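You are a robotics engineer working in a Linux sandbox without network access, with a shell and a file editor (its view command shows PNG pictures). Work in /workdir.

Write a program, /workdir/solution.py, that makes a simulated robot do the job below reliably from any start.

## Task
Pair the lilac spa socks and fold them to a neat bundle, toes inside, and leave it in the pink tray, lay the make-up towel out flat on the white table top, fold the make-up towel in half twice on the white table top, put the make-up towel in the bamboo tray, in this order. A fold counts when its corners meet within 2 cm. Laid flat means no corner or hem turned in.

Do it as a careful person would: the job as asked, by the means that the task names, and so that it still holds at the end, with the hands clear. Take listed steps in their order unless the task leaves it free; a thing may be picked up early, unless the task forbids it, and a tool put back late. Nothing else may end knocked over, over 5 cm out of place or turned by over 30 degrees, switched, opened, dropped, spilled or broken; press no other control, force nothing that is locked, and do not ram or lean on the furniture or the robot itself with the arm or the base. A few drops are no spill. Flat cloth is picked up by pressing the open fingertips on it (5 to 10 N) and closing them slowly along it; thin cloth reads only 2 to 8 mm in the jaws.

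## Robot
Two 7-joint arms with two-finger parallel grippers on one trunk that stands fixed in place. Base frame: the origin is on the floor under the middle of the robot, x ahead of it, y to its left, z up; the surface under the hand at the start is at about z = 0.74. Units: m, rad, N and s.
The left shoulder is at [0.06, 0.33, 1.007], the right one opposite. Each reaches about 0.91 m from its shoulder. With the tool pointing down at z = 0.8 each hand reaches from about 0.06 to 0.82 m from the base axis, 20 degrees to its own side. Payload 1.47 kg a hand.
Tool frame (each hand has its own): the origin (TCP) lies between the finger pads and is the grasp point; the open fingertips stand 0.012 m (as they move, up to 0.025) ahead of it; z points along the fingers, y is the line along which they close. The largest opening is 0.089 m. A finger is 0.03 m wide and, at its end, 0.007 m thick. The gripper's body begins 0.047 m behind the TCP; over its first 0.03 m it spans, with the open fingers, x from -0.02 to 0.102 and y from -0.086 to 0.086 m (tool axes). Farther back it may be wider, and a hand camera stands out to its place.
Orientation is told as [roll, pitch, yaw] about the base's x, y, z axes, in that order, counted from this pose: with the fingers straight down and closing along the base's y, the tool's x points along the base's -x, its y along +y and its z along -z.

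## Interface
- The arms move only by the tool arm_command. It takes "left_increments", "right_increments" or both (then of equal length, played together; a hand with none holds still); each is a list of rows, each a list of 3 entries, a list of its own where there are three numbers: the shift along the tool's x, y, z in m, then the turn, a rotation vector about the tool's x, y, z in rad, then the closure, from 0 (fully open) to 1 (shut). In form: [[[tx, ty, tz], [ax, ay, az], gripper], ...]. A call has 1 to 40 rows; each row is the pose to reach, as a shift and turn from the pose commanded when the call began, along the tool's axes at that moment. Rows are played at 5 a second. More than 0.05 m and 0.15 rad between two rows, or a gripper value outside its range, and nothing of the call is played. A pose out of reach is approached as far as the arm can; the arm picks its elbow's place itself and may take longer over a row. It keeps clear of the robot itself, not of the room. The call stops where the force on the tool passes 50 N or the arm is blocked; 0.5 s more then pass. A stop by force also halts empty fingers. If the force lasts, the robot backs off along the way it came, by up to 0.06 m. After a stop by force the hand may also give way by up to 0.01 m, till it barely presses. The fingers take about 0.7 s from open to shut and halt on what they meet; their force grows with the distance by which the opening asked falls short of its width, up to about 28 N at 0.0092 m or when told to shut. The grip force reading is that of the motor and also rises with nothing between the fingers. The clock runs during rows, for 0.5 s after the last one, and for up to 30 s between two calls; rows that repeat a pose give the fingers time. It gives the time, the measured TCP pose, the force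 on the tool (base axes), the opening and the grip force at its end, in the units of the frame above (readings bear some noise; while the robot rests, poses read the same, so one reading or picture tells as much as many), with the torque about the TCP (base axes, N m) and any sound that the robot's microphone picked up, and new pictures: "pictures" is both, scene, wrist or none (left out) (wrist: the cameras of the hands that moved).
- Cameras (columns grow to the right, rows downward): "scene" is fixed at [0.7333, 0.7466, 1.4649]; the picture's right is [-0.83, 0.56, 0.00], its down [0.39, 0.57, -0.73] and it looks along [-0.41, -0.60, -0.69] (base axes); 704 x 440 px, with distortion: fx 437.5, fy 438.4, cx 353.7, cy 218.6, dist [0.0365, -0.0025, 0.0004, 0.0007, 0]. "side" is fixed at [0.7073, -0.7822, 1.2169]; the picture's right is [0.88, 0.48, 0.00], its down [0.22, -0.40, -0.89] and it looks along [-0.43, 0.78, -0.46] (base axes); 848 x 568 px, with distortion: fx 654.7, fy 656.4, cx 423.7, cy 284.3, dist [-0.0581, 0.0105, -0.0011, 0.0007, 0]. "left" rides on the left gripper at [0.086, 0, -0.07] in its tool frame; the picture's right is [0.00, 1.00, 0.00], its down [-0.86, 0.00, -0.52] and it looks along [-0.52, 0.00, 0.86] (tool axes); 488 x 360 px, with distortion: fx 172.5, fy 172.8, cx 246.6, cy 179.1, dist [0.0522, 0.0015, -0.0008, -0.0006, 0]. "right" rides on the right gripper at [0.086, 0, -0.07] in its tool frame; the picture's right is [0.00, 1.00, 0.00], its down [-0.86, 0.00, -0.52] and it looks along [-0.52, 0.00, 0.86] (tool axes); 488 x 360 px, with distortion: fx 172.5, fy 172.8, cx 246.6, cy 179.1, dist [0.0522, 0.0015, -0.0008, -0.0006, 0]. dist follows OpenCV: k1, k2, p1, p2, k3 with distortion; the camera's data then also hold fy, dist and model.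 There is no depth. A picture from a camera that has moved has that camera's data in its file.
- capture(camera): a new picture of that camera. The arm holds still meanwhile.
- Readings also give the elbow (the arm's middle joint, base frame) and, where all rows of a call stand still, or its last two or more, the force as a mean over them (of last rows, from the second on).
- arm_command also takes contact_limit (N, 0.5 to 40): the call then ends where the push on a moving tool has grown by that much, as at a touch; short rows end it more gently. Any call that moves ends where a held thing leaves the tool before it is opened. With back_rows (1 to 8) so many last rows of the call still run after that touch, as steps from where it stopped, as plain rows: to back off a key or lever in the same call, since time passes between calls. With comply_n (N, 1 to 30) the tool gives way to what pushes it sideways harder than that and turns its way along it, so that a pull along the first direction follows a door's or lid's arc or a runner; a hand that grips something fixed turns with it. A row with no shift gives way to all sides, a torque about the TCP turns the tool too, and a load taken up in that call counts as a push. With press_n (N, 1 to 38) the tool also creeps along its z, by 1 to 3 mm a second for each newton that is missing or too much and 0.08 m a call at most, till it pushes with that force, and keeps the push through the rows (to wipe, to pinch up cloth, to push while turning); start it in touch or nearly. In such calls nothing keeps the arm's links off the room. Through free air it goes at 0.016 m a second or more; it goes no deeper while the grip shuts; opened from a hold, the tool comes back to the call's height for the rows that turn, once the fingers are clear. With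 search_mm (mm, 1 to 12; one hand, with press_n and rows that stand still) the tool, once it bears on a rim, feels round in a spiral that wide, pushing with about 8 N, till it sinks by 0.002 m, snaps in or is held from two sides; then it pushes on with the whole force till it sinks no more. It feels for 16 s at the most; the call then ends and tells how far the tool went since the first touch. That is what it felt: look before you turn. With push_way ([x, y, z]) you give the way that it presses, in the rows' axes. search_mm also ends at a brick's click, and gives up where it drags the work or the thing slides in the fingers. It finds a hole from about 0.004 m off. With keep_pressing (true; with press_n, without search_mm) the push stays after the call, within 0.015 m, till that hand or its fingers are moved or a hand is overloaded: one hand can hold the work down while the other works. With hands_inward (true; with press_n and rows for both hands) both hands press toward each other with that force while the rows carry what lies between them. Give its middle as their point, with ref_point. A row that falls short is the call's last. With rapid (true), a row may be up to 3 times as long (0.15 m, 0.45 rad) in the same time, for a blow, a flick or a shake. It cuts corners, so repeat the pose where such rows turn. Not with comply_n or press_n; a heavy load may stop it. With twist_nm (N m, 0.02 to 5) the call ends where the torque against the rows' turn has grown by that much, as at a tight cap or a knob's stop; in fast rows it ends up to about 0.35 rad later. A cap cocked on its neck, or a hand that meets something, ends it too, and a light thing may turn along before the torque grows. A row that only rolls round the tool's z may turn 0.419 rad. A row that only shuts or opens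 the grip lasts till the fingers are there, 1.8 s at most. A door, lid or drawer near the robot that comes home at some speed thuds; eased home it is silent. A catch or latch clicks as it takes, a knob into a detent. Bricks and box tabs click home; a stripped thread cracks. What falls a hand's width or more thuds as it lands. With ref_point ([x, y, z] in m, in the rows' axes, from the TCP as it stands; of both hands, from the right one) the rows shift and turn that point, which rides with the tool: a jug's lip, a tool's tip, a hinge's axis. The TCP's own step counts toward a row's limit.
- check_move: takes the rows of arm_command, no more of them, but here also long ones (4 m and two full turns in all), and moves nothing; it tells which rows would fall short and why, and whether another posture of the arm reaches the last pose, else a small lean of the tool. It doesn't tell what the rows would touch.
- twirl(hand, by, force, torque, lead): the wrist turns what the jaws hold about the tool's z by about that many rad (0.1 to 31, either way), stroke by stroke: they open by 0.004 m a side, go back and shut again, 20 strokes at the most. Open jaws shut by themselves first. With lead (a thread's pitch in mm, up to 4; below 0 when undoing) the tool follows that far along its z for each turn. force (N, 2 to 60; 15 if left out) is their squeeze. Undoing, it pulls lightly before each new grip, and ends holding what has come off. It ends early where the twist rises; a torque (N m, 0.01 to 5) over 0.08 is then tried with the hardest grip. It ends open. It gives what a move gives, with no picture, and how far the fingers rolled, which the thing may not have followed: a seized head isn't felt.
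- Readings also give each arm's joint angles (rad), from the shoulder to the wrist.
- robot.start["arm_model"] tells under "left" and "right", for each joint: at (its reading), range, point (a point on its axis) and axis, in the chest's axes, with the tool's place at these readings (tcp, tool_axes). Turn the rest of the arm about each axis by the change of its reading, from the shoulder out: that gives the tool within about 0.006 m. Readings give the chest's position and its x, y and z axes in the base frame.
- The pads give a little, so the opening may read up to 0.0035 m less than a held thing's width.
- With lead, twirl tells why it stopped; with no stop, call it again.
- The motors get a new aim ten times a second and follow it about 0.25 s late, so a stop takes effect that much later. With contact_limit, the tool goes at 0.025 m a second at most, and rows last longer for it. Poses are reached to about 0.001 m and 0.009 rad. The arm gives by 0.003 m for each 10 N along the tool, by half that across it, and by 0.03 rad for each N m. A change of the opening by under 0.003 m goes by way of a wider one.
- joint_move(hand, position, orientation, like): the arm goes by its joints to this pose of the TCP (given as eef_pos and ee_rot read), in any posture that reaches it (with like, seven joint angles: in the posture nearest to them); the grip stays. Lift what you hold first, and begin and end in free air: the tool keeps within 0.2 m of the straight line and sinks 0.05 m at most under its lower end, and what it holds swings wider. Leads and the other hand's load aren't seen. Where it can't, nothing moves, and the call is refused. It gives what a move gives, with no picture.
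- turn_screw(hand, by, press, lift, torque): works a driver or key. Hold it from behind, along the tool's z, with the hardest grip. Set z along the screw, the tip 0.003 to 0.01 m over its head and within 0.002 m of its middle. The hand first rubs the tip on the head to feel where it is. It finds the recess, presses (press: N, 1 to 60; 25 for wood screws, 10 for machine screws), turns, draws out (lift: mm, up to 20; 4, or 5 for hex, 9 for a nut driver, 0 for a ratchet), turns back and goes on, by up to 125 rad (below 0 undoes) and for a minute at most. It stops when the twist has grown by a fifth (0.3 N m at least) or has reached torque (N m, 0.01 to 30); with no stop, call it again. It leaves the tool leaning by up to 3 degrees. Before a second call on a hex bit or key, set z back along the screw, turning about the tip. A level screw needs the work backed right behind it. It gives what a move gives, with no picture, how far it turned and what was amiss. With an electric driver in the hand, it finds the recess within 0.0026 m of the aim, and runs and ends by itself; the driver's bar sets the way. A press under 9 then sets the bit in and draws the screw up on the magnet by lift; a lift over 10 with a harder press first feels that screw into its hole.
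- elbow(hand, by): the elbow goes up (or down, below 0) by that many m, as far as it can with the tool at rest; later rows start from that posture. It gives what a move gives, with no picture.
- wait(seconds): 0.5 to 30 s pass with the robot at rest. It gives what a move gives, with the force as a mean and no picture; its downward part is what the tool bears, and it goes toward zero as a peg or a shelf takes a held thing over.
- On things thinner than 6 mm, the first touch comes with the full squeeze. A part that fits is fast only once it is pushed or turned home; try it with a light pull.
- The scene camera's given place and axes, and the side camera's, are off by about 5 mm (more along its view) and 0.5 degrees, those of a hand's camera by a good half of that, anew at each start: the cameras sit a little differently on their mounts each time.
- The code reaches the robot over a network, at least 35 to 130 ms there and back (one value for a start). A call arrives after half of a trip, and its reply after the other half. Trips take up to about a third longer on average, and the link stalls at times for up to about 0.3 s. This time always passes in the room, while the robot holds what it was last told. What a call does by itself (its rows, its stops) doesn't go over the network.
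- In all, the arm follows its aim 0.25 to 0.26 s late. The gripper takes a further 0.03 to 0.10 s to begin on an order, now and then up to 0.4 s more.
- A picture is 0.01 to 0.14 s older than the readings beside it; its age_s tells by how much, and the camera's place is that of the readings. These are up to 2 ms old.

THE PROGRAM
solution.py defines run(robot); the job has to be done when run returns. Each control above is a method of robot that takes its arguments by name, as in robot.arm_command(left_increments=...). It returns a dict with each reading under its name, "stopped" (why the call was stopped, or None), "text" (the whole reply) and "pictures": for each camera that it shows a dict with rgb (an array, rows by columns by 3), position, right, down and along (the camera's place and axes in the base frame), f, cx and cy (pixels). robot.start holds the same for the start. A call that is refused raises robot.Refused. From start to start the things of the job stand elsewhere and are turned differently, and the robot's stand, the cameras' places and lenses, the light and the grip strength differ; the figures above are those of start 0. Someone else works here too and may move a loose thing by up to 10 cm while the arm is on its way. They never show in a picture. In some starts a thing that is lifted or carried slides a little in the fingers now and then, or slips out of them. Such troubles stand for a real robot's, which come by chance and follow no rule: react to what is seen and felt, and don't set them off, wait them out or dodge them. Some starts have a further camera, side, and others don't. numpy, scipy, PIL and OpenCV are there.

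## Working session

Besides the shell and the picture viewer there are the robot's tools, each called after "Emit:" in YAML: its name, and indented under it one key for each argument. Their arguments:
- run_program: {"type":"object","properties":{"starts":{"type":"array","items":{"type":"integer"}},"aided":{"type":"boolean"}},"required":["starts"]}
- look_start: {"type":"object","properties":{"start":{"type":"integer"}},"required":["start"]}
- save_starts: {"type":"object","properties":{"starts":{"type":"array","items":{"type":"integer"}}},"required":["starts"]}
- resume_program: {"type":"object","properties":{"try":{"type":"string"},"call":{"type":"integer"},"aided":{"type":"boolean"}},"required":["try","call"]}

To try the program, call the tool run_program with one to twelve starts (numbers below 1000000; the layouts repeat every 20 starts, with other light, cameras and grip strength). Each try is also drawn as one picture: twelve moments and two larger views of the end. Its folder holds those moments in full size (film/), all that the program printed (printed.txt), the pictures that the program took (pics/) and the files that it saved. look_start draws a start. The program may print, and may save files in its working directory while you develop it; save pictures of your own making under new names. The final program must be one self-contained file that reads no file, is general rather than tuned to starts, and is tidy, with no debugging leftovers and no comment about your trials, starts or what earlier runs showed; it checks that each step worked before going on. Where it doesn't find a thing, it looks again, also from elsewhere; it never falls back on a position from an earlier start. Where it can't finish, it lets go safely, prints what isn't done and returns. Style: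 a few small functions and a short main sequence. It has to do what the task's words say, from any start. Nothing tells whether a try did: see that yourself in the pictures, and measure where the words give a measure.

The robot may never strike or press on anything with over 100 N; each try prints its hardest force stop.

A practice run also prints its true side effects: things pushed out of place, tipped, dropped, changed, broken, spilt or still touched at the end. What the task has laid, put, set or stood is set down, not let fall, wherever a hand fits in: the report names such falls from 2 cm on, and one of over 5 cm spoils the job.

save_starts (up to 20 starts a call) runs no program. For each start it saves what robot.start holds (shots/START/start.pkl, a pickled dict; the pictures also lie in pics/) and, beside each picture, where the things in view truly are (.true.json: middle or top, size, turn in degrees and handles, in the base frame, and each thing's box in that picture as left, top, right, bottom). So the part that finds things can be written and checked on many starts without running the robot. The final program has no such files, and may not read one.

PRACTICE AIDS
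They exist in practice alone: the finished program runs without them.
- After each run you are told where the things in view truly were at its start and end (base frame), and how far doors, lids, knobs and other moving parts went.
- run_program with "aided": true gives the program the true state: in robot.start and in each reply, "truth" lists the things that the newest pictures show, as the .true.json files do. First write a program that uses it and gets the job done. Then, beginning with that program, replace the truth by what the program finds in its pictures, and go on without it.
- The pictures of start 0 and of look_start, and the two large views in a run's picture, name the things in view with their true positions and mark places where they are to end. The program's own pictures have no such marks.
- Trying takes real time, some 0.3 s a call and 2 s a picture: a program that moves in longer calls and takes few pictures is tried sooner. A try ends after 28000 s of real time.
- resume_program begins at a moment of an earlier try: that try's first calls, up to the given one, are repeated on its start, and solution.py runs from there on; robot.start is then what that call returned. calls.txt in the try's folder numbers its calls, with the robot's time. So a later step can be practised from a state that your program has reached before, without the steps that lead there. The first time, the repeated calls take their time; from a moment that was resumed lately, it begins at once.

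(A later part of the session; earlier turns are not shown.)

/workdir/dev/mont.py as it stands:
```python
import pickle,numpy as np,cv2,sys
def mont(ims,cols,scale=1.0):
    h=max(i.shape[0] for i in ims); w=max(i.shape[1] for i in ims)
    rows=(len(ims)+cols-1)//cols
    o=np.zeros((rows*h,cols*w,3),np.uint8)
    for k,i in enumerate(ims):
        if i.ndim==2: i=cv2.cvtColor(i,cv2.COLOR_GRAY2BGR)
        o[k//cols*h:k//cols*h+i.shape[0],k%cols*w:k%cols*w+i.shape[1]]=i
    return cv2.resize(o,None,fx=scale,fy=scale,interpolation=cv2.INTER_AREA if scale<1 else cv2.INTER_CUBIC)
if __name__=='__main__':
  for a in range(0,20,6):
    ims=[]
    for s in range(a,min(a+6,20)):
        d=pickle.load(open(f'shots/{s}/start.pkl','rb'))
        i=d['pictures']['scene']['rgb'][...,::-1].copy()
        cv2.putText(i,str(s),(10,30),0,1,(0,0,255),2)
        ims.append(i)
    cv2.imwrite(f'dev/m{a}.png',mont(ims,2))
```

View /workdir/dev/m0.png

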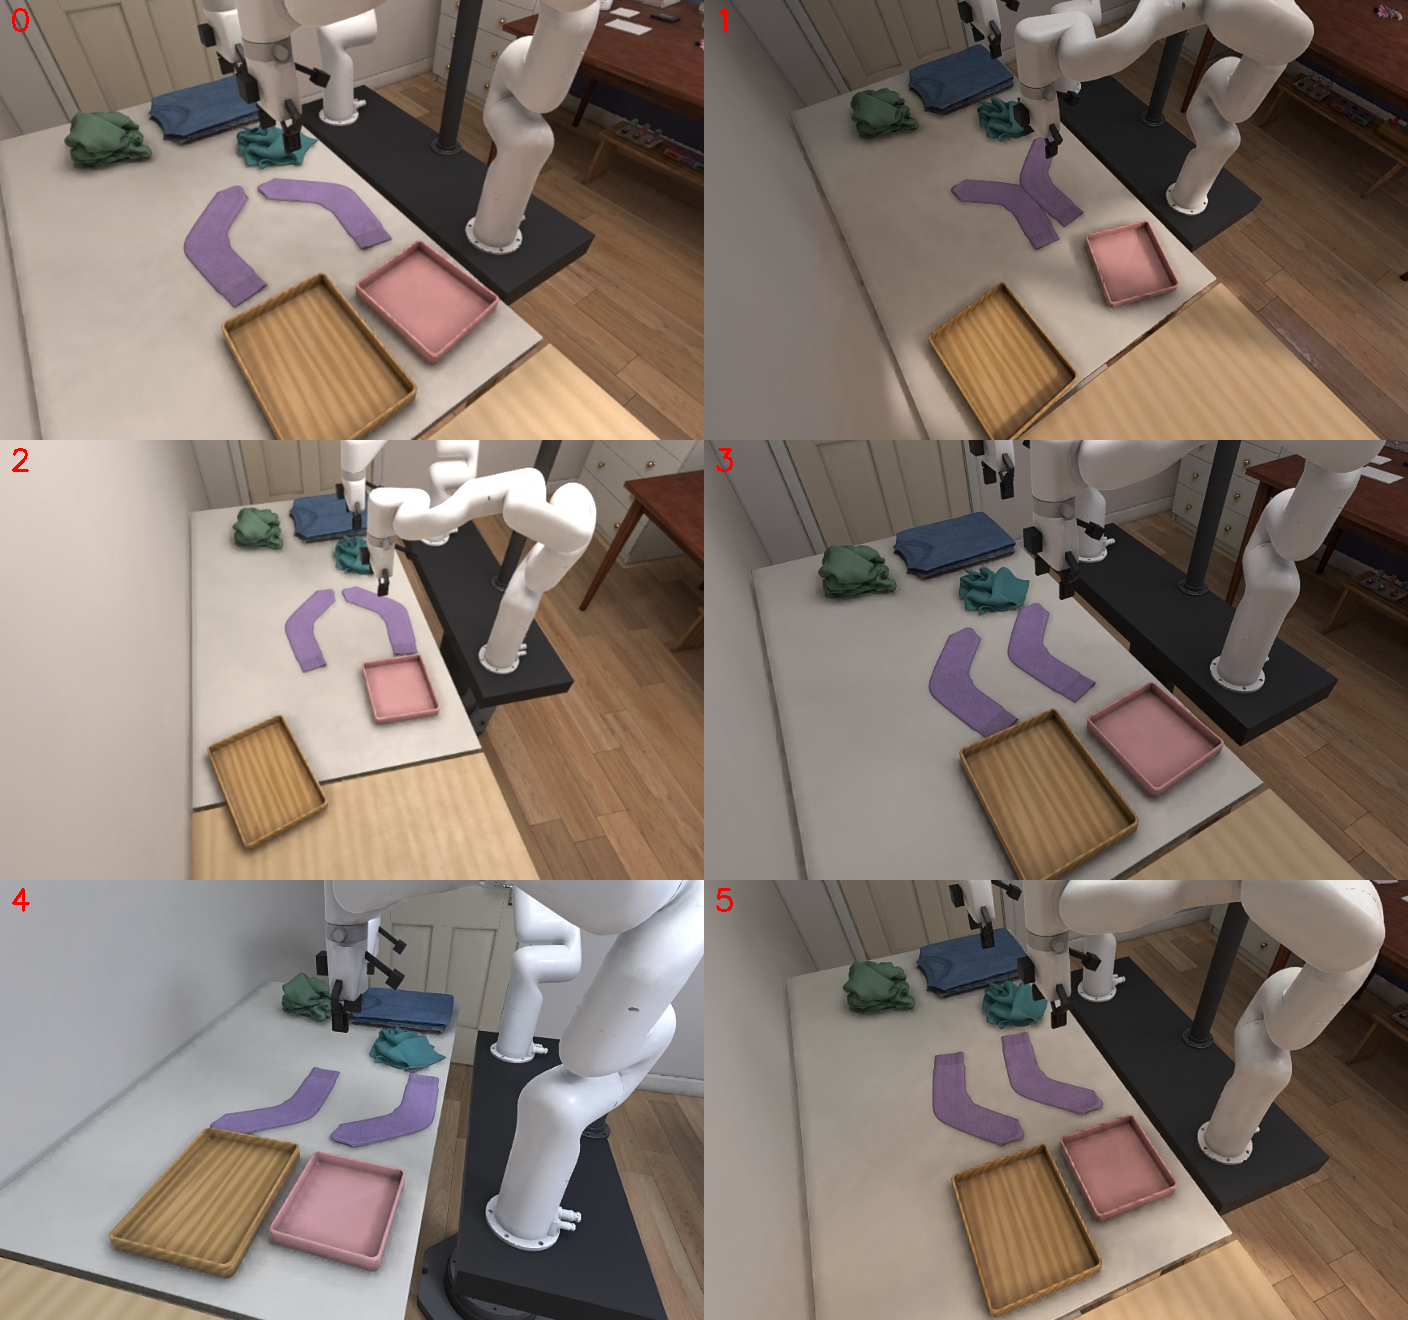

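View /workdir/dev/m6.png

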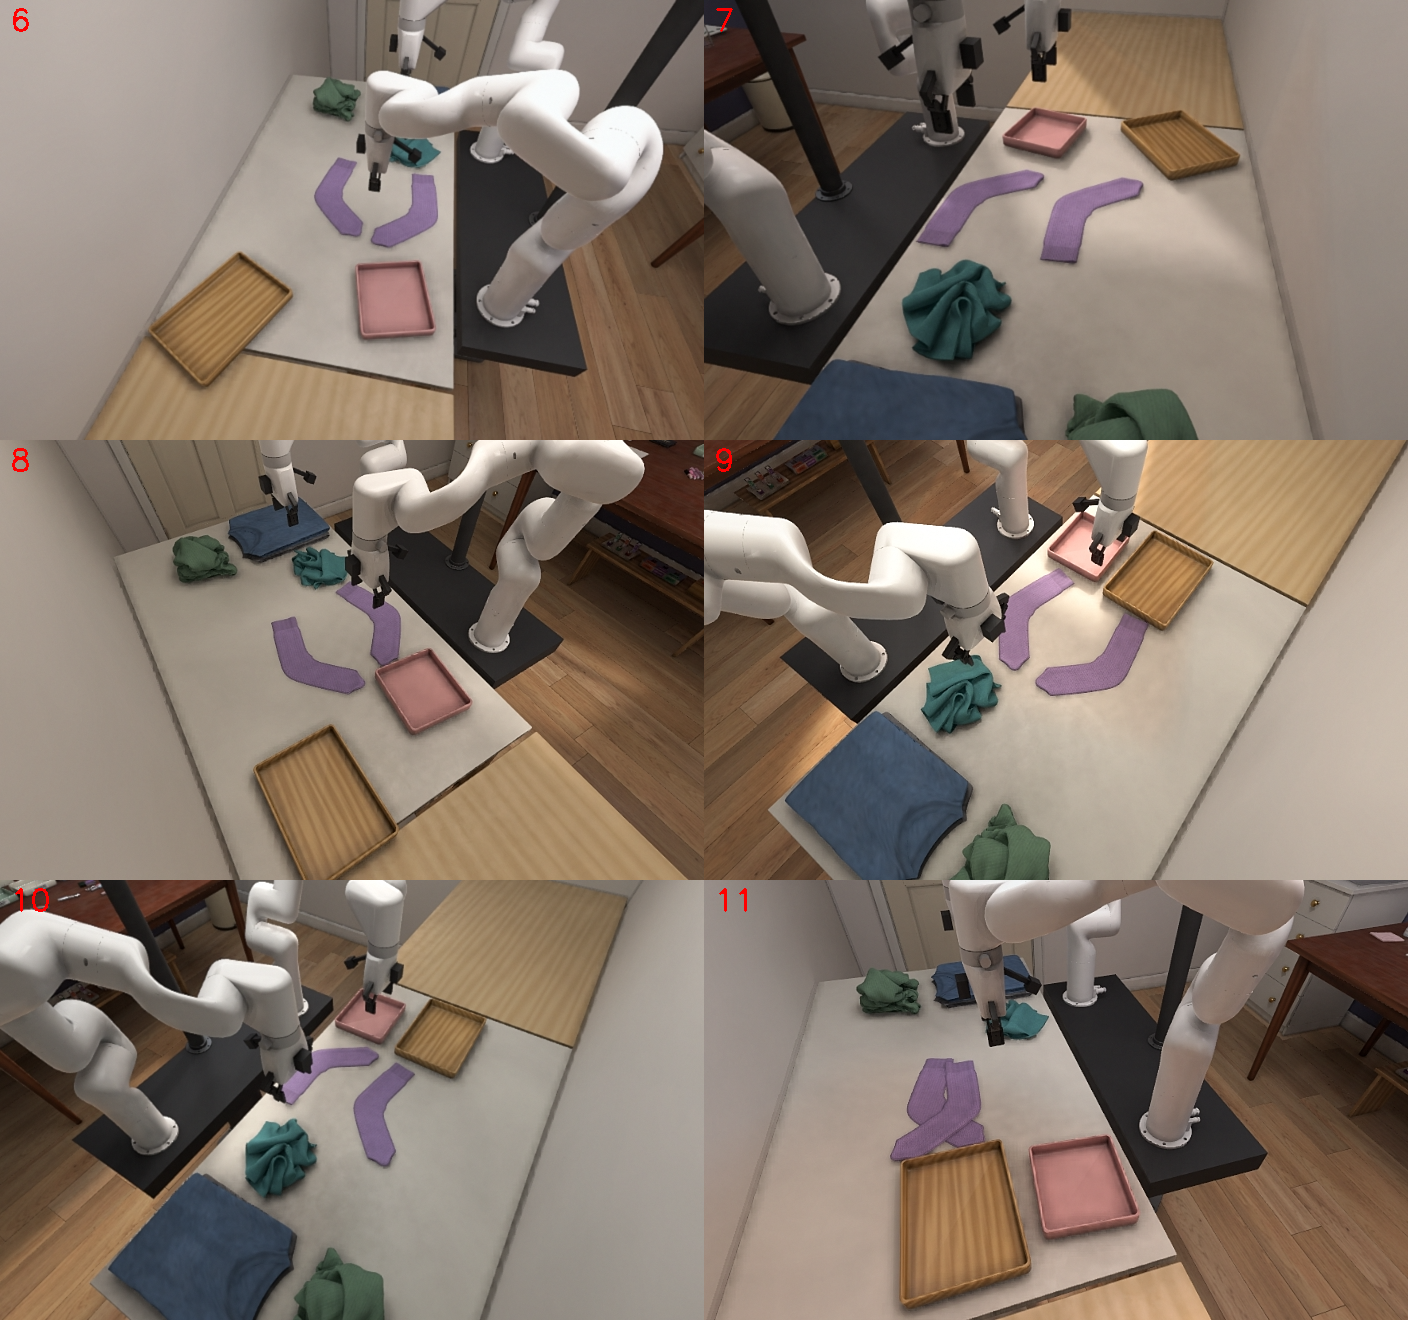

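View /workdir/dev/m12.png

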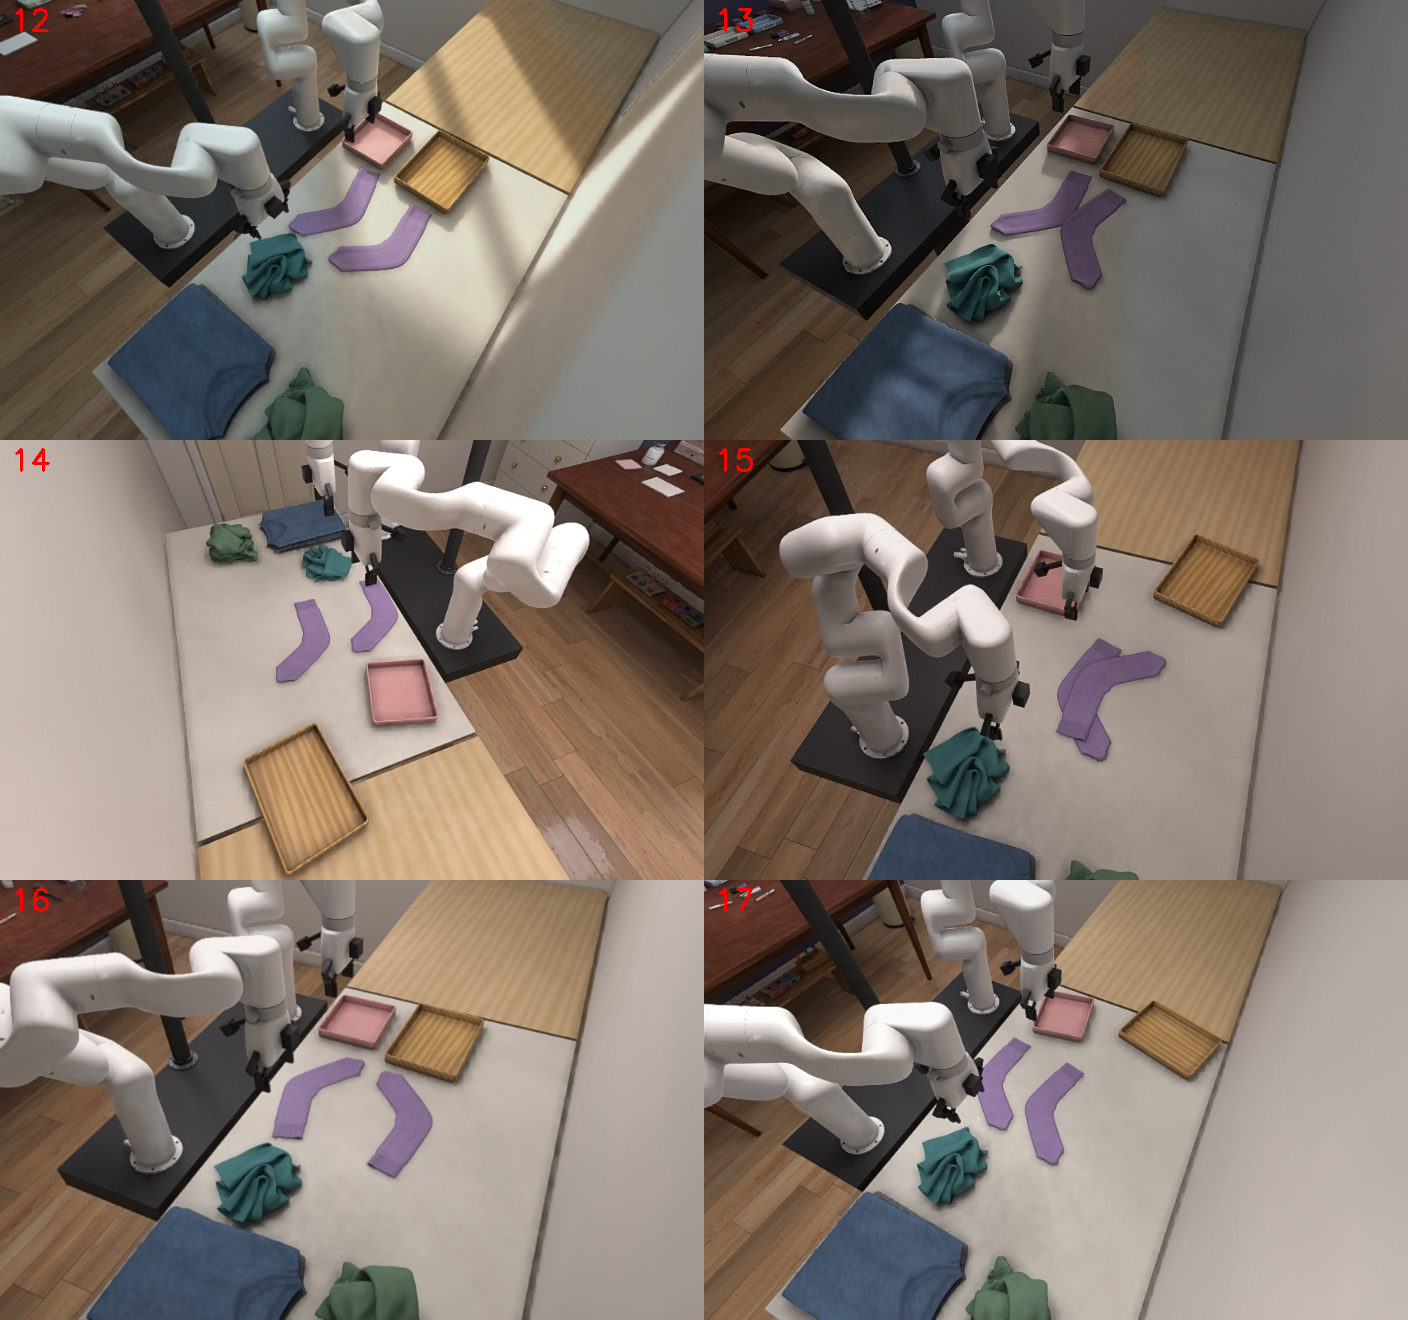

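View /workdir/dev/m18.png

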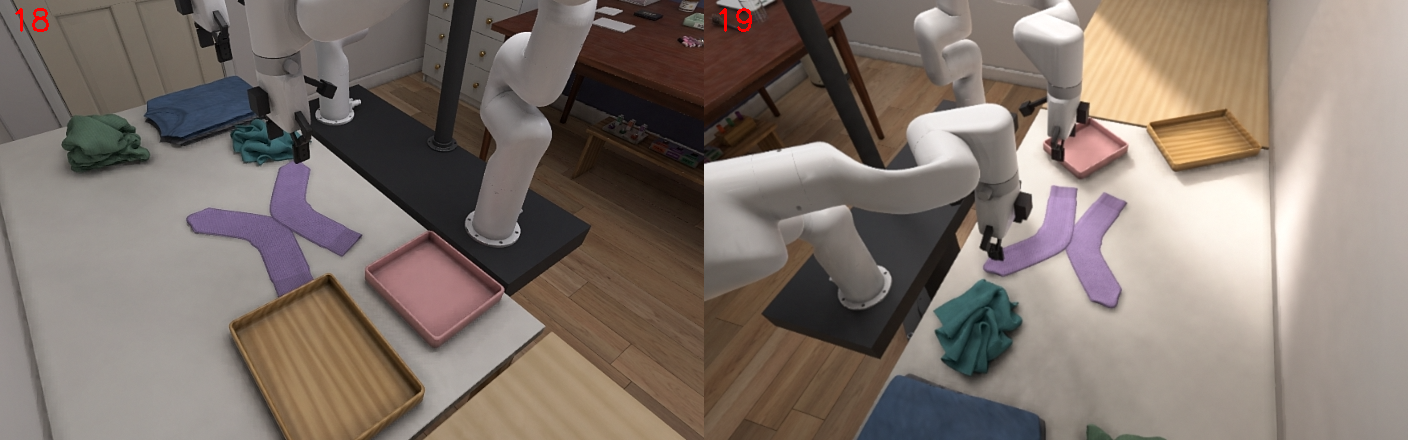

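```bash
cd /workdir; python3 - <<'E'
import json,pickle,numpy as np,cv2,sys
sys.path.insert(0,'dev')
from mont import mont
ims=[]
for s,c in [(0,'side'),(0,'right'),(7,'scene'),(7,'side'),(3,'side'),(10,'right'),(5,'side'),(19,'right'),(12,'side')]:
    d=pickle.load(open(f'shots/{s}/start.pkl','rb'))
    p=d['pictures'][c]
    t=[t for t in json.load(open(f'shots/{s}/pics/000_{c}.true.json'))['things'] if t['name']=='make-up towel']
    if not t: continue
    t=t[0]
    b=t['box']; cx,cy=(b[0]+b[2])/2,(b[1]+b[3])/2; k=400/max(b[2]-b[0],b[3]-b[1])
    M=np.array([[k,0,230-k*cx],[0,k,230-k*cy]])
    i=cv2.warpAffine(p['rgb'][...,::-1],M,(460,460),flags=cv2.INTER_CUBIC)
    i=np.clip(i*1.5,0,255).astype(np.uint8)
    for q in t['corners']:
        v=np.array(q)-p['position']; u=np.array([v@p['right'],v@p['down']])/(v@p['along']); r2=u@u; u*=1+p['dist'][0]*r2+p['dist'][1]*r2*r2
        px=np.array([p['f']*u[0]+p['cx'],p['fy']*u[1]+p['cy'],1]); cv2.circle(i,tuple(int(x) for x in M@px),4,(0,0,255),1)
    ims.append(i)
cv2.imwrite('dev/a.png',mont(ims,3))
E
```

```text
(no output)
```

View /workdir/dev/a.png

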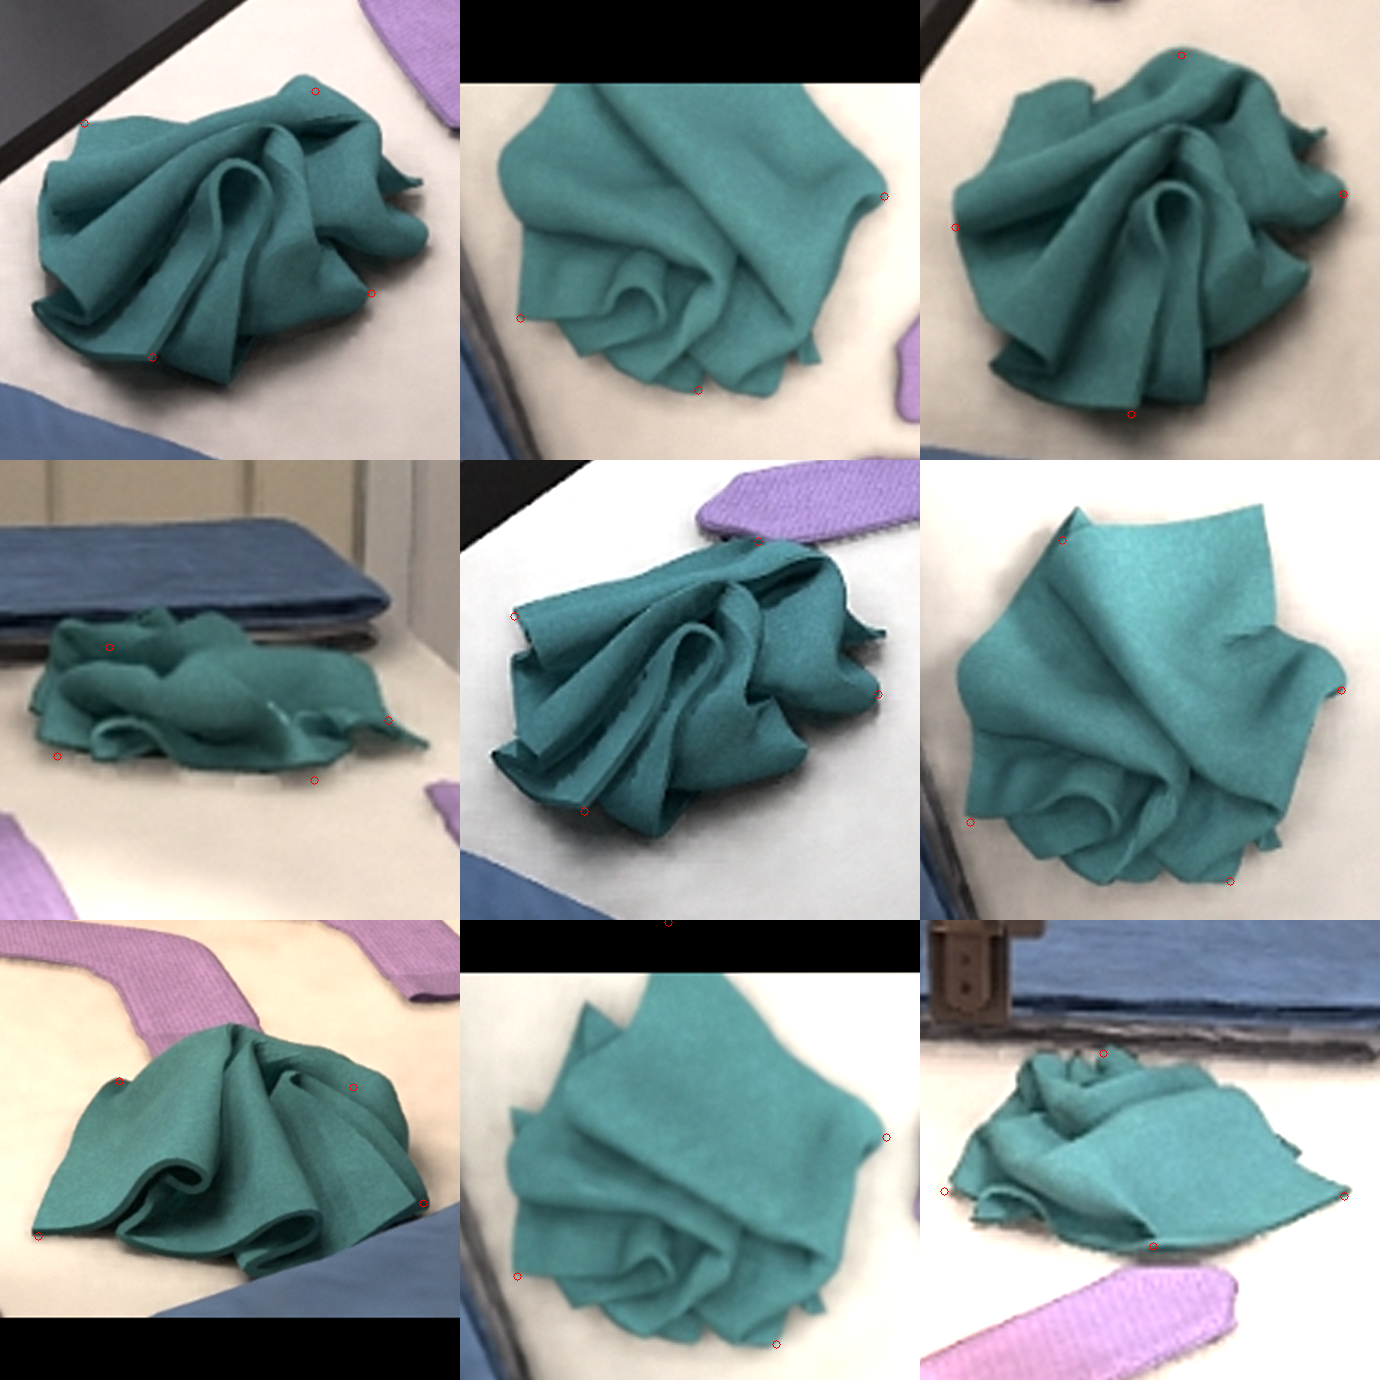

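```bash
cd /workdir; cat > dev/lib0.py <<'E'
import math, time, pickle
import cv2
import numpy as np
from scipy.spatial.transform import Rotation as Rot, Slerp

DOWN = np.diag([-1.0, 1.0, -1.0])
TABLE = 0.74
HANDS = ("left", "right")

def rot(yaw=0.0, pitch=0.0, roll=0.0):
    return Rot.from_euler("z", yaw).as_matrix() @ Rot.from_euler("xy", [roll, pitch]).as_matrix() @ DOWN

class Bot:
    def __init__(self, robot):
        self.robot = robot
        self.r = robot.start
        self.grip = {h: 0.0 if self.r[h + "_width"] > 0.08 else (1.0 if self.r[h+"_width"]<0.02 else 1-self.r[h+"_width"]/0.089) for h in HANDS}
        self.n = 0
    def pos(self, h): return np.array(self.r[h + "_eef_pos"])
    def R(self, h): return Rot.from_euler("xyz", self.r[h + "_ee_rot"]).as_matrix() @ DOWN
    def log(self, tag, hs):
        r = self.r
        print(f"[{r['time']:.1f}] {tag}", *[f"{h[0]} p={r[h+'_eef_pos']} r={r[h+'_ee_rot']} F={r[h+'_force']} w={r[h+'_width']} gf={r[h+'_gripper_force']}" for h in hs], r["stopped"] or "", flush=True)
    def play(self, tracks, **kw):
        """tracks: hand -> list of (pos, R, grip)"""
        n = len(next(iter(tracks.values())))
        for a in range(0, n, 40):
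            args = {}
            for h, tr in tracks.items():
                p0, R0 = self.pos(h), self.R(h)
                args[h + "_increments"] = [[(R0.T @ (p - p0)).tolist(), Rot.from_matrix(R0.T @ R).as_rotvec().tolist(), float(g)] for p, R, g in tr[a:a + 40]]
                self.grip[h] = tr[a:a+40][-1][2]
            self.r = self.robot.arm_command(**args, **kw)
            self.log("play %d %s" % (n, kw), tracks)
            if self.r["stopped"]: break
        return self.r
    def path(self, step=0.04, turn=0.13, hold=0, opts={}, **ways):
        """ways: hand -> list of (pos, R or None, grip or None)"""
        cur = {h: (self.pos(h), self.R(h), self.grip[h]) for h in ways}
        tracks = {h: [] for h in ways}
        for k in range(len(next(iter(ways.values())))):
            nxt = {}
            n = 1
            for h in ways:
                w = tuple(ways[h][k]) + (None, None)
                nxt[h] = (cur[h][0] if w[0] is None else np.array(w[0], float), cur[h][1] if w[1] is None else w[1], cur[h][2] if w[2] is None else w[2])
                n = max(n, math.ceil(np.linalg.norm(nxt[h][0] - cur[h][0]) / step), math.ceil(Rot.from_matrix(cur[h][1].T @ nxt[h][1]).magnitude() / turn))
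            for h in ways:
                rv = Rot.from_matrix(cur[h][1].T @ nxt[h][1]).as_rotvec()
                for i in range(1, n + 1):
                    t = i / n
                    tracks[h].append((cur[h][0] + t * (nxt[h][0] - cur[h][0]), cur[h][1] @ Rot.from_rotvec(rv * t).as_matrix(), cur[h][2] + t * (nxt[h][2] - cur[h][2])))
            cur = nxt
        for h in ways: tracks[h] += [tracks[h][-1]] * hold
        return self.play(tracks, **opts)
    def still(self, hs, grips, **kw):
        self.r = self.robot.arm_command(**{h + "_increments": [[[0, 0, 0], [0, 0, 0], float(g)] for g in grips] for h in hs}, **kw)
        for h in hs: self.grip[h] = grips[-1]
        self.log("still %s" % kw, hs)
        return self.r
    def snap(self, *cams):
        out = []
        for c in cams:
            p = self.robot.capture(camera=c)["pictures"][c]
            pickle.dump(p, open(f"p{self.n:03d}_{c}.pkl", "wb"))
            out.append(p)
        self.n += 1
        return out
E
cat > dev/e1.py <<'E'
def run(robot):
    b = Bot(robot)
    t0=time.time()
    b.path(right=[((0.33, -0.29, 0.95), rot(0, 0.54))], left=[((0.45, 0.15, 1.0), rot(0, 0.54))])
    print(b.r["text"])
    b.snap("right", "left")
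    print('wall', time.time()-t0)
    c = np.array([0.22, -0.25])
    b.path(right=[((*c, 0.80), rot(0), 0.5)])
    b.path(right=[((*c, 0.745), rot(0), 0.5)], step=0.005, opts=dict(contact_limit=3))
    print(b.r["text"])
    b.snap("right","side")
    b.still(["right"], [0.5, 0.5, 0.5]+list(np.linspace(0.5, 1, 10))+[1,1], press_n=7)
    print(b.r["text"])
    b.snap("right","side")
    print('wall', time.time()-t0)
    b.path(right=[((*c, 0.85),), ((0.33,-0.25,1.05),), ((0.35,-0.2,1.35),)], left=[(None,),(None,),((0.45,0.3,1.0),)], hold=3)
    b.snap("right","side","scene")
    print('wall', time.time()-t0)
E
cat dev/lib0.py dev/e1.py > solution.py
```

```text
(no output)
```

Emit:
run_program:
  starts: [0]
  aided: true

```text
start 0: the program ran to its end; ended at 22 s after 14 calls; force stops 0; side effects: spa towel is still touched; picture: runs/002_start0/film.png
truly, at the start (base frame, m): pink tray top [0.316, 0.382, 0.746], turned -83.0 degrees; lilac spa sock middle [0.583, -0.013, 0.743]; lilac spa sock middle [0.325, 0.016, 0.743]; make-up towel middle [0.328, -0.29, 0.761]; white table top top [0.584, -0.1, 0.74], turned -90.0 degrees; bamboo tray top [0.569, 0.375, 0.746], turned -90.0 degrees; bamboo tray middle [0.569, 0.375, 0.757], turned -90.0 degrees; pink tray middle [0.316, 0.382, 0.757], turned -83.0 degrees
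truly, at the end (base frame, m): pink tray top [0.316, 0.382, 0.746], turned -83.0 degrees; lilac spa sock middle [0.583, -0.013, 0.743]; lilac spa sock middle [0.325, 0.016, 0.743]; make-up towel middle [0.362, -0.212, 1.056]; white table top top [0.584, -0.1, 0.74], turned -90.0 degrees; bamboo tray top [0.569, 0.375, 0.746], turned -90.0 degrees; bamboo tray middle [0.569, 0.375, 0.757], turned -90.0 degrees; pink tray middle [0.316, 0.382, 0.757], turned -83.0 degrees
p=[0.22, -0.2503, 0.8005] r=[-0.002, -0.004, 0.0] F=[0.6, 0.0, -0.3] w=0.0446 gf=0.0 
[6.7] play 12 {'contact_limit': 3} r p=[0.2212, -0.2499, 0.7677] r=[-0.005, -0.003, 0.0] F=[-1.3, -1.1, 3.3] w=0.0446 gf=0.3 stopped in row 9 (right hand): the force on the tool changed by as much as was asked; the commanded pose now lies on the row's line, as far along as the tool got
time: 6.7
left_eef_pos: [0.4494, 0.1501, 1.0009]
left_ee_rot: [-0.002, 0.541, -0.002]
left_force: [0.4, -0.8, 0.2]
left_ft_torque: [-0.01, 0.01, 0.02]
left_width: 0.0891
left_gripper_force: 0.1
left_joint angles: [0.368, 0.276, -0.045, 1.588, 0.182, 1.792, -2.827]
left_elbow: [0.183, 0.2842, 1.2741]
right_eef_pos: [0.2212, -0.2499, 0.7677]
right_ee_rot: [-0.005, -0.003, 0.0]
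right_force: [-1.3, -1.1, 3.3]
right_ft_torque: [-0.03, 0.01, -0.02]
right_width: 0.0446
right_gripper_force: 0.3
right_joint angles: [1.208, -1.21, -1.349, 3.156, -1.36, 1.211, -1.916]
right_elbow: [0.0109, -0.602, 1.1212]
right joints allow a turn about the tool's z of: [0.349, -1.047]
chest position: [-0.0, -0.0, 1.007]
chest axes: [[1.0, 0.0, 0.0], [0.0, 1.0, 0.0], [0.0, 0.0, 1.0]]
stopped in row 9 (right hand): the force on the tool changed by as much as was asked; the commanded pose now lies on the row's line, as far along as the tool got
[16.9] still {'press_n': 7} r p=[0.2212, -0.2501, 0.7689] r=[0.0, 0.0, 0.0] F=[-1.2, -0.1, 6.8] w=0.007 gf=5.5 
time: 16.9
left_eef_pos: [0.4493, 0.1502, 1.001]
left_ee_rot: [-0.002, 0.541, -0.002]
left_force: [-0.2, 0.6, 0.2]
left_mean force: [0.04, 0.07, 0.0]
left_ft_torque: [0.02, -0.04, 0.0]
left_width: 0.0891
left_gripper_force: 0.1
left_joint angles: [0.367, 0.276, -0.045, 1.588, 0.182, 1.792, -2.827]
left_elbow: [0.183, 0.2842, 1.2741]
right_eef_pos: [0.2212, -0.2501, 0.7689]
right_ee_rot: [0.0, 0.0, 0.0]
right_force: [-1.2, -0.1, 6.8]
right_mean force: [-0.9, -0.62, 7.15]
right_ft_torque: [-0.02, 0.04, 0.02]
right_width: 0.007
right_gripper_force: 5.5
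right_joint angles: [1.196, -1.211, -1.342, 3.156, -1.346, 1.208, -1.932]
right_elbow: [0.0063, -0.5994, 1.1218]
right joints allow a turn about the tool's z of: [0.175, -1.047]
chest position: [-0.0001, -0.0, 1.007]
chest axes: [[1.0, 0.0, 0.0001], [0.0, 1.0, 0.0], [-0.0001, 0.0, 1.0]]
wall 40.66368889808655
[22.0] play 20 {} r p=[0.3517, -0.1993, 1.3487] r=[0.0, 0.002, 0.0] F=[-0.3, 0.1, 0.0] w=0.0032 gf=27.4 l p=[0.4506, 0.2997, 1.001] r=[-0.002, 0.541, -0.002] F=[-0.4, -0.5, -0.5] w=0.0891 gf=0.0 
wall 58.17215156555176
```

```bash
cd /workdir; ls -R runs; cat runs/002_start0/calls.txt | cut -c1-200; head -30 runs/002_start0/printed.txt
```

```text
runs:
002_start0

runs/002_start0:
calls.txt
film
film.png
p000_left.pkl
p000_right.pkl
p001_right.pkl
p001_side.pkl
p002_right.pkl
p002_side.pkl
p003_right.pkl
p003_scene.pkl
p003_side.pkl
pics
printed.txt
solution.py

runs/002_start0/film:
00_0s.png
01_0s.png
02_7s.png
03_7s.png
04_17s.png
05_17s.png
06_22s.png
07_22s.png
08_22s.png
09_22s.png
10_22s.png
11_22s.png

runs/002_start0/pics:
000_left.json
000_left.png
000_right.json
000_right.png
000_scene.json
000_scene.png
000_side.json
000_side.png
002_right.json
002_right.png
003_left.json
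003_left.png
007_right.json
007_right.png
008_side.json
008_side.png
011_right.json
011_right.png
012_side.json
012_side.png
014_right.json
014_right.png
016_side.json
016_side.png
017_scene.json
017_scene.png
1 1.8 s arm_command
2 1.9 s capture
3 2.0 s capture
4 4.0 s arm_command
5 6.7 s arm_command
6 6.8 s capture
7 6.9 s capture
8 16.9 s arm_command
9 17.1 s capture
10 17.2 s capture
11 22.0 s arm_command
12 22.1 s capture
13 22.2 s capture
14 22.4 s capture
[1.8] play 5 {} r p=[0.3294, -0.2899, 0.9498] r=[0.003, 0.541, 0.002] F=[0.2, -0.5, -0.6] w=0.0885 gf=0.0 l p=[0.4493, 0.1507, 1.0009] r=[-0.003, 0.543, -0.002] F=[-0.5, 1.3, -0.2] w=0.0891 gf=0.0 
time: 1.8
left_eef_pos: [0.4493, 0.1507, 1.0009]
left_ee_rot: [-0.003, 0.543, -0.002]
left_force: [-0.5, 1.3, -0.2]
left_ft_torque: [-0.02, -0.03, -0.01]
left_width: 0.0891
left_gripper_force: 0.0
left_joint angles: [0.367, 0.276, -0.045, 1.59, 0.182, 1.792, -2.831]
left_elbow: [0.1837, 0.2858, 1.2744]
right_eef_pos: [0.3294, -0.2899, 0.9498]
right_ee_rot: [0.003, 0.541, 0.002]
right_force: [0.2, -0.5, -0.6]
right_ft_torque: [0.01, 0.0, -0.03]
right_width: 0.0885
right_gripper_force: 0.0
right_joint angles: [1.414, -0.539, -1.161, 2.267, -0.265, 1.639, -2.648]
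right_elbow: [0.0875, -0.4703, 1.2677]
left joints allow a turn about the tool's z of: [0.175, -6.283]
right joints allow a turn about the tool's z of: [5.934, -1.571]
chest position: [-0.0001, -0.0, 1.007]
chest axes: [[1.0, -0.0001, 0.0001], [0.0001, 1.0, 0.0], [-0.0001, 0.0, 1.0]]
wall 3.7609241008758545
[4.0] play 5 {} r p=[0.22, -0.2503, 0.8005] r=[-0.002, -0.004, 0.0] F=[0.6, 0.0, -0.3] w=0.0446 gf=0.0 
[6.7] play 12 {'contact_limit': 3} r p=[0.2212, -0.2499, 0.7677] r=[-0.005, -0.003, 0.0] F=[-1.3, -1.1, 3.3] w=0.0446 gf=0.3 stopped in row 9 (right hand): the force on the tool changed by as much as was asked; the commanded pose now lies on the row's line, as far along as the tool got
time: 6.7
left_eef_pos: [0.4494, 0.1501, 1.0009]
left_ee_rot: [-0.002, 0.541, -0.002]
left_force: [0.4, -0.8, 0.2]
left_ft_torque: [-0.01, 0.01, 0.02]
```

View /workdir/runs/002_start0/film.png

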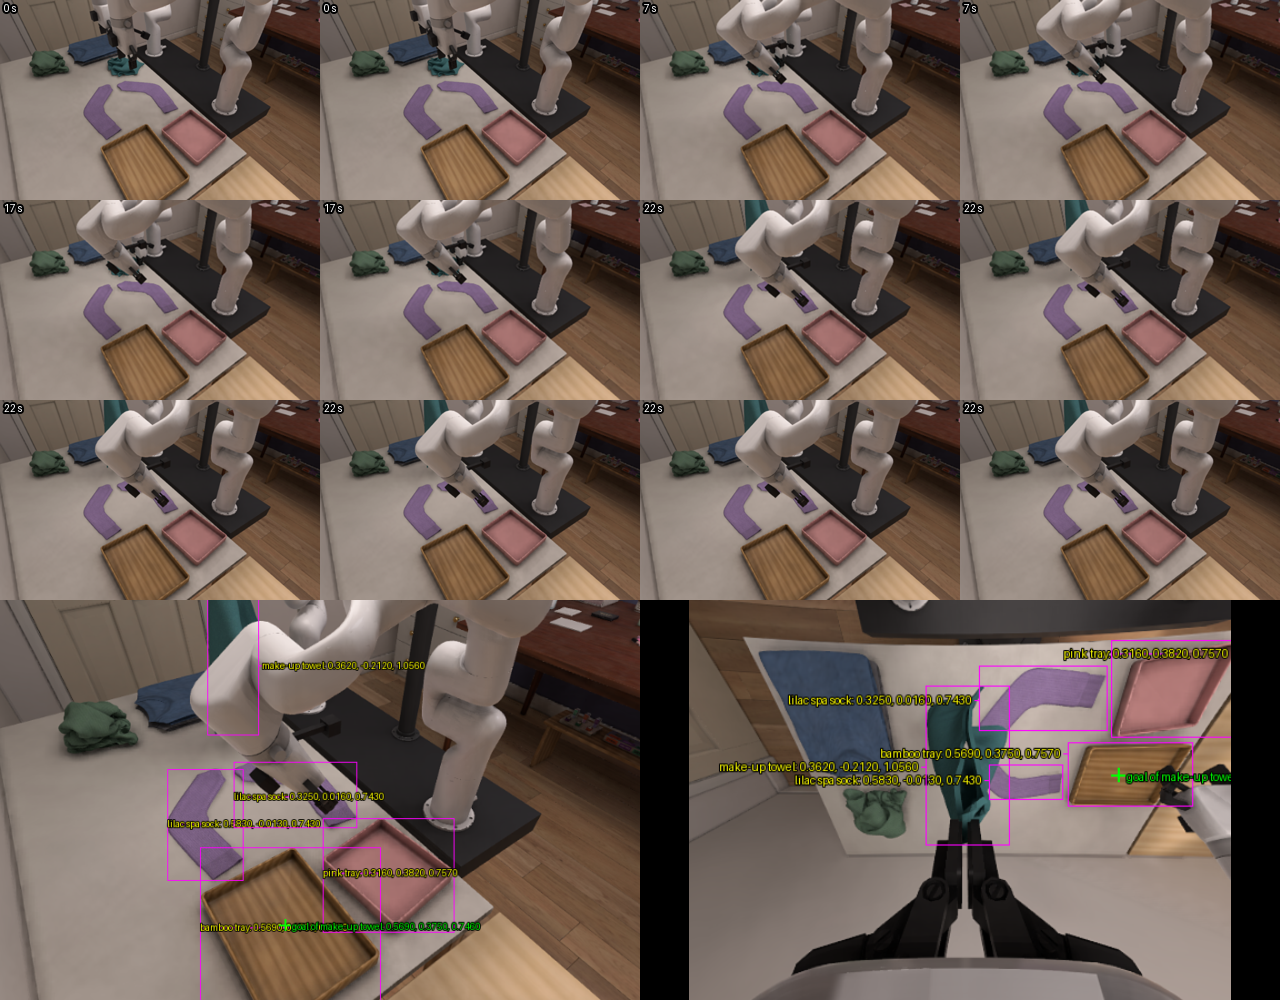

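```bash
cd /workdir; cat > dev/pm.py <<'E'
import sys,glob,cv2,os
sys.path.insert(0,os.path.dirname(__file__))
from mont import mont
# usage: pm.py cols width files...
cols=int(sys.argv[1]); w=int(sys.argv[2])
ims=[]
for f in sys.argv[3:]:
    i=cv2.imread(f); k=w/i.shape[1]; i=cv2.resize(i,None,fx=k,fy=k,interpolation=cv2.INTER_AREA if k<1 else cv2.INTER_CUBIC)
    cv2.putText(i,os.path.basename(f)[:-4],(5,15),0,0.5,(0,0,255),1); ims.append(i)
cv2.imwrite('/workdir/dev/a.png',mont(ims,cols))
E
cd runs/002_start0/pics; python3 /workdir/dev/pm.py 2 640 002_right.png 007_right.png 011_right.png 016_side.png
```

```text
(no output)
```

View /workdir/dev/a.png

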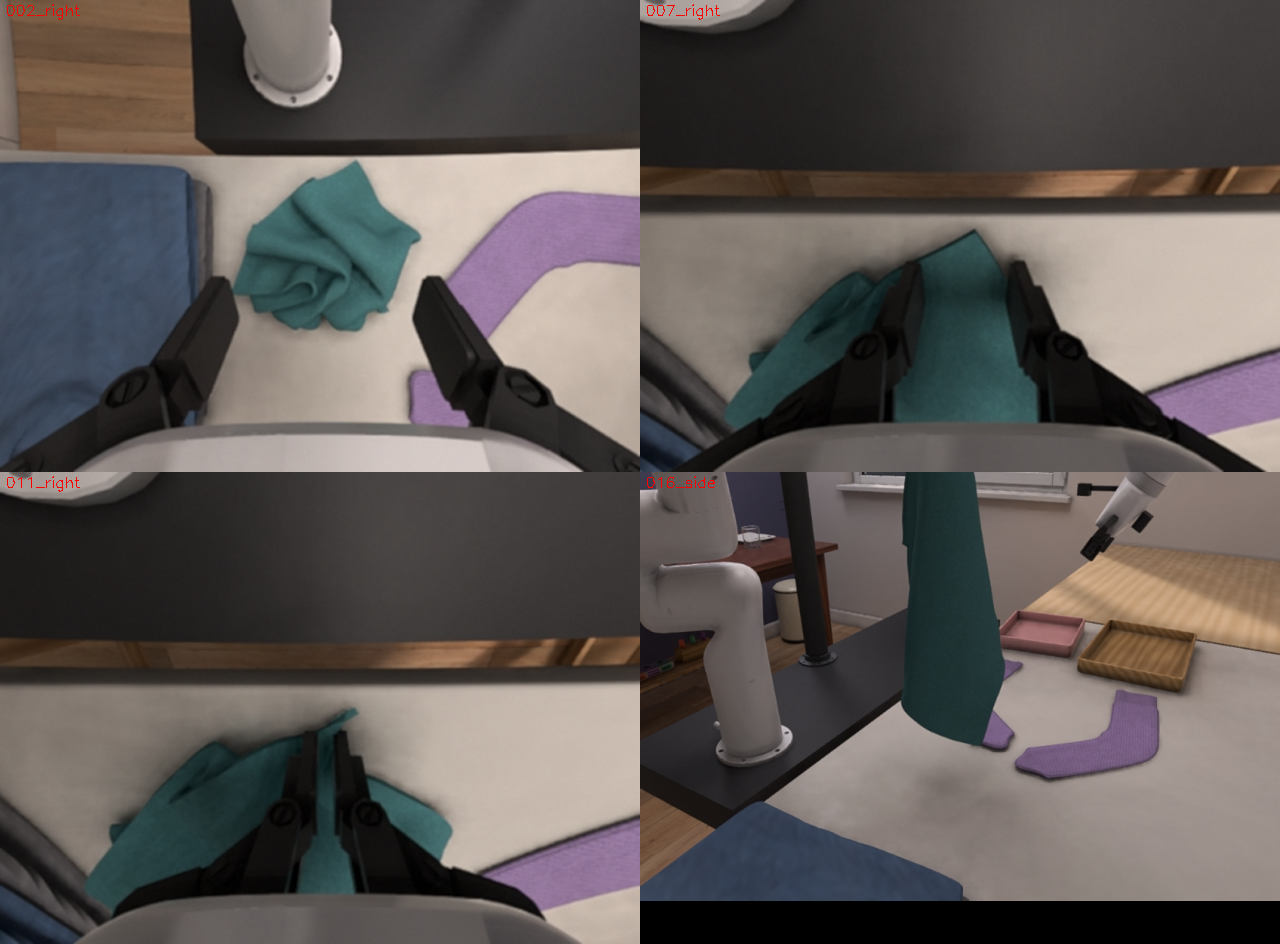

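```bash
cd /workdir; cat > dev/vis.py <<'E'
import numpy as np, cv2, json, pickle, os
def project(p, P):
    v = P - np.asarray(p["position"])
    d = v @ np.asarray(p["along"])
    dd = np.maximum(d, 1e-3)
    x, y = v @ np.asarray(p["right"]) / dd, v @ np.asarray(p["down"]) / dd
    k1, k2, p1, p2, k3 = p["dist"]
    r2 = x * x + y * y
    g = 1 + r2 * (k1 + r2 * (k2 + r2 * k3))
    u = p["f"] * (x * g + 2 * p1 * x * y + p2 * (r2 + 2 * x * x)) + p["cx"]
    w = p["fy"] * (y * g + p1 * (r2 + 2 * y * y) + 2 * p2 * x * y) + p["cy"]
    bad = (d < 0.01) | (r2 > 3.5)
    return np.where(bad, -9, u), np.where(bad, -9, w)
def top(p, z=0.745, x=(0.15, 0.95), y=(-0.6, 0.6), res=0.002):
    # rows: +x down, cols: +y right
    X, Y = np.meshgrid(np.arange(x[0], x[1], res), np.arange(y[0], y[1], res), indexing="ij")
    u, v = project(p, np.dstack([X, Y, np.full_like(X, z)]))
    return cv2.remap(p["rgb"][..., ::-1], u.astype("f4"), v.astype("f4"), cv2.INTER_CUBIC)
def load(f):
    p = json.load(open(f[:-4] + ".json")); p = {k: (np.array(v) if isinstance(v, list) else v) for k, v in p.items()}
    p["rgb"] = cv2.imread(f)[..., ::-1].copy(); return p
def grid(i, x, y, res, step=0.1):
    for a in np.arange(np.ceil(x[0]/step)*step, x[1], step):
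        r=int(round((a-x[0])/res)); cv2.line(i,(0,r),(6,r),(0,0,255)); cv2.putText(i,f"{a:.2f}",(7,r+4),0,0.35,(0,0,255))
        for b in np.arange(np.ceil(y[0]/step)*step, y[1], step):
            c=int(round((b-y[0])/res)); cv2.circle(i,(c,r),1,(0,0,255),-1)
    for b in np.arange(np.ceil(y[0]/step)*step, y[1], step):
        c=int(round((b-y[0])/res)); cv2.putText(i,f"{b:.1f}",(c-10,i.shape[0]-4),0,0.35,(0,0,255))
    return i
E
python3 - <<'E'
import sys; sys.path.insert(0,'dev')
from vis import *; from mont import mont
ims=[]
X=(0.2,0.75);Y=(-0.3,0.35)
for s,c in [(0,'scene'),(3,'scene'),(15,'scene'),(11,'scene')]:
    d=pickle.load(open(f'shots/{s}/start.pkl','rb'))
    ims.append(grid(top(d['pictures'][c],0.747,X,Y,0.001),X,Y,0.001))
cv2.imwrite('dev/a.png',mont(ims,2))
E
cat > dev/kin.py <<'E'
import pickle,numpy as np
from scipy.spatial.transform import Rotation as Rot
from scipy.optimize import least_squares
M=pickle.load(open('/workdir/shots/0/start.pkl','rb'))['arm_model']
DOWN=np.diag([-1.,1,-1])
def fk(h,q,pts=False):
    m=M[h]; R=np.eye(3); t=np.zeros(3); P=[]
    for i in range(7):
        p=np.array(m['point'][i]); P.append(R@p+t+[0,0,1.007]); r=Rot.from_rotvec(np.array(m['axis'][i])*(q[i]-m['at'][i])).as_matrix()
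        t=t+R@(p-r@p); R=R@r
    out=R@np.array(m['tcp'])+t+[0,0,1.007], R@np.array(m['tool_axes']).T
    return out+(P,) if pts else out
def ik(h,p,R,q0=None):
    m=M[h]; lo,hi=np.array(m['range']).T
    q0=np.array(m['at'] if q0 is None else q0)
    def f(q):
        a,b=fk(h,q); return np.r_[a-p,0.2*Rot.from_matrix(b@R.T).as_rotvec(),1e-4*(q-q0)]
    s=least_squares(f,q0,bounds=(lo,hi),max_nfev=60); return s.x,np.linalg.norm(s.fun[:6])
def rot(yaw=0.0, pitch=0.0, roll=0.0):
    return Rot.from_euler("z", yaw).as_matrix() @ Rot.from_euler("xy", [roll, pitch]).as_matrix() @ DOWN
if __name__=='__main__':
  for z in (0.77,0.85,1.05,1.2,1.35):
    for tilt in (0,0.3,0.6,0.9):
        ok=[r for r in np.arange(0.1,1.0,0.02) if ik('left',np.array([0.06+r,0.33,z]),rot(0,-tilt)@Rot.from_euler('z',-1.0).as_matrix())[1]<0.002]
        print(z,tilt,round(min(ok),2),round(max(ok),2))
E
python3 dev/kin.py
```

```text
0.77 0 0.18 0.72
0.77 0.3 0.16 0.78
0.77 0.6 0.22 0.84
0.77 0.9 0.14 0.86
0.85 0 0.14 0.72
0.85 0.3 0.24 0.78
0.85 0.6 0.28 0.84
0.85 0.9 0.28 0.88
1.05 0 0.1 0.66
1.05 0.3 0.1 0.74
1.05 0.6 0.1 0.82
1.05 0.9 0.1 0.86
1.2 0 0.1 0.54
1.2 0.3 0.1 0.64
1.2 0.6 0.1 0.74
1.2 0.9 0.1 0.82
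1.35 0 0.1 0.34
1.35 0.3 0.1 0.48
1.35 0.6 0.1 0.6
1.35 0.9 0.1 0.72
```

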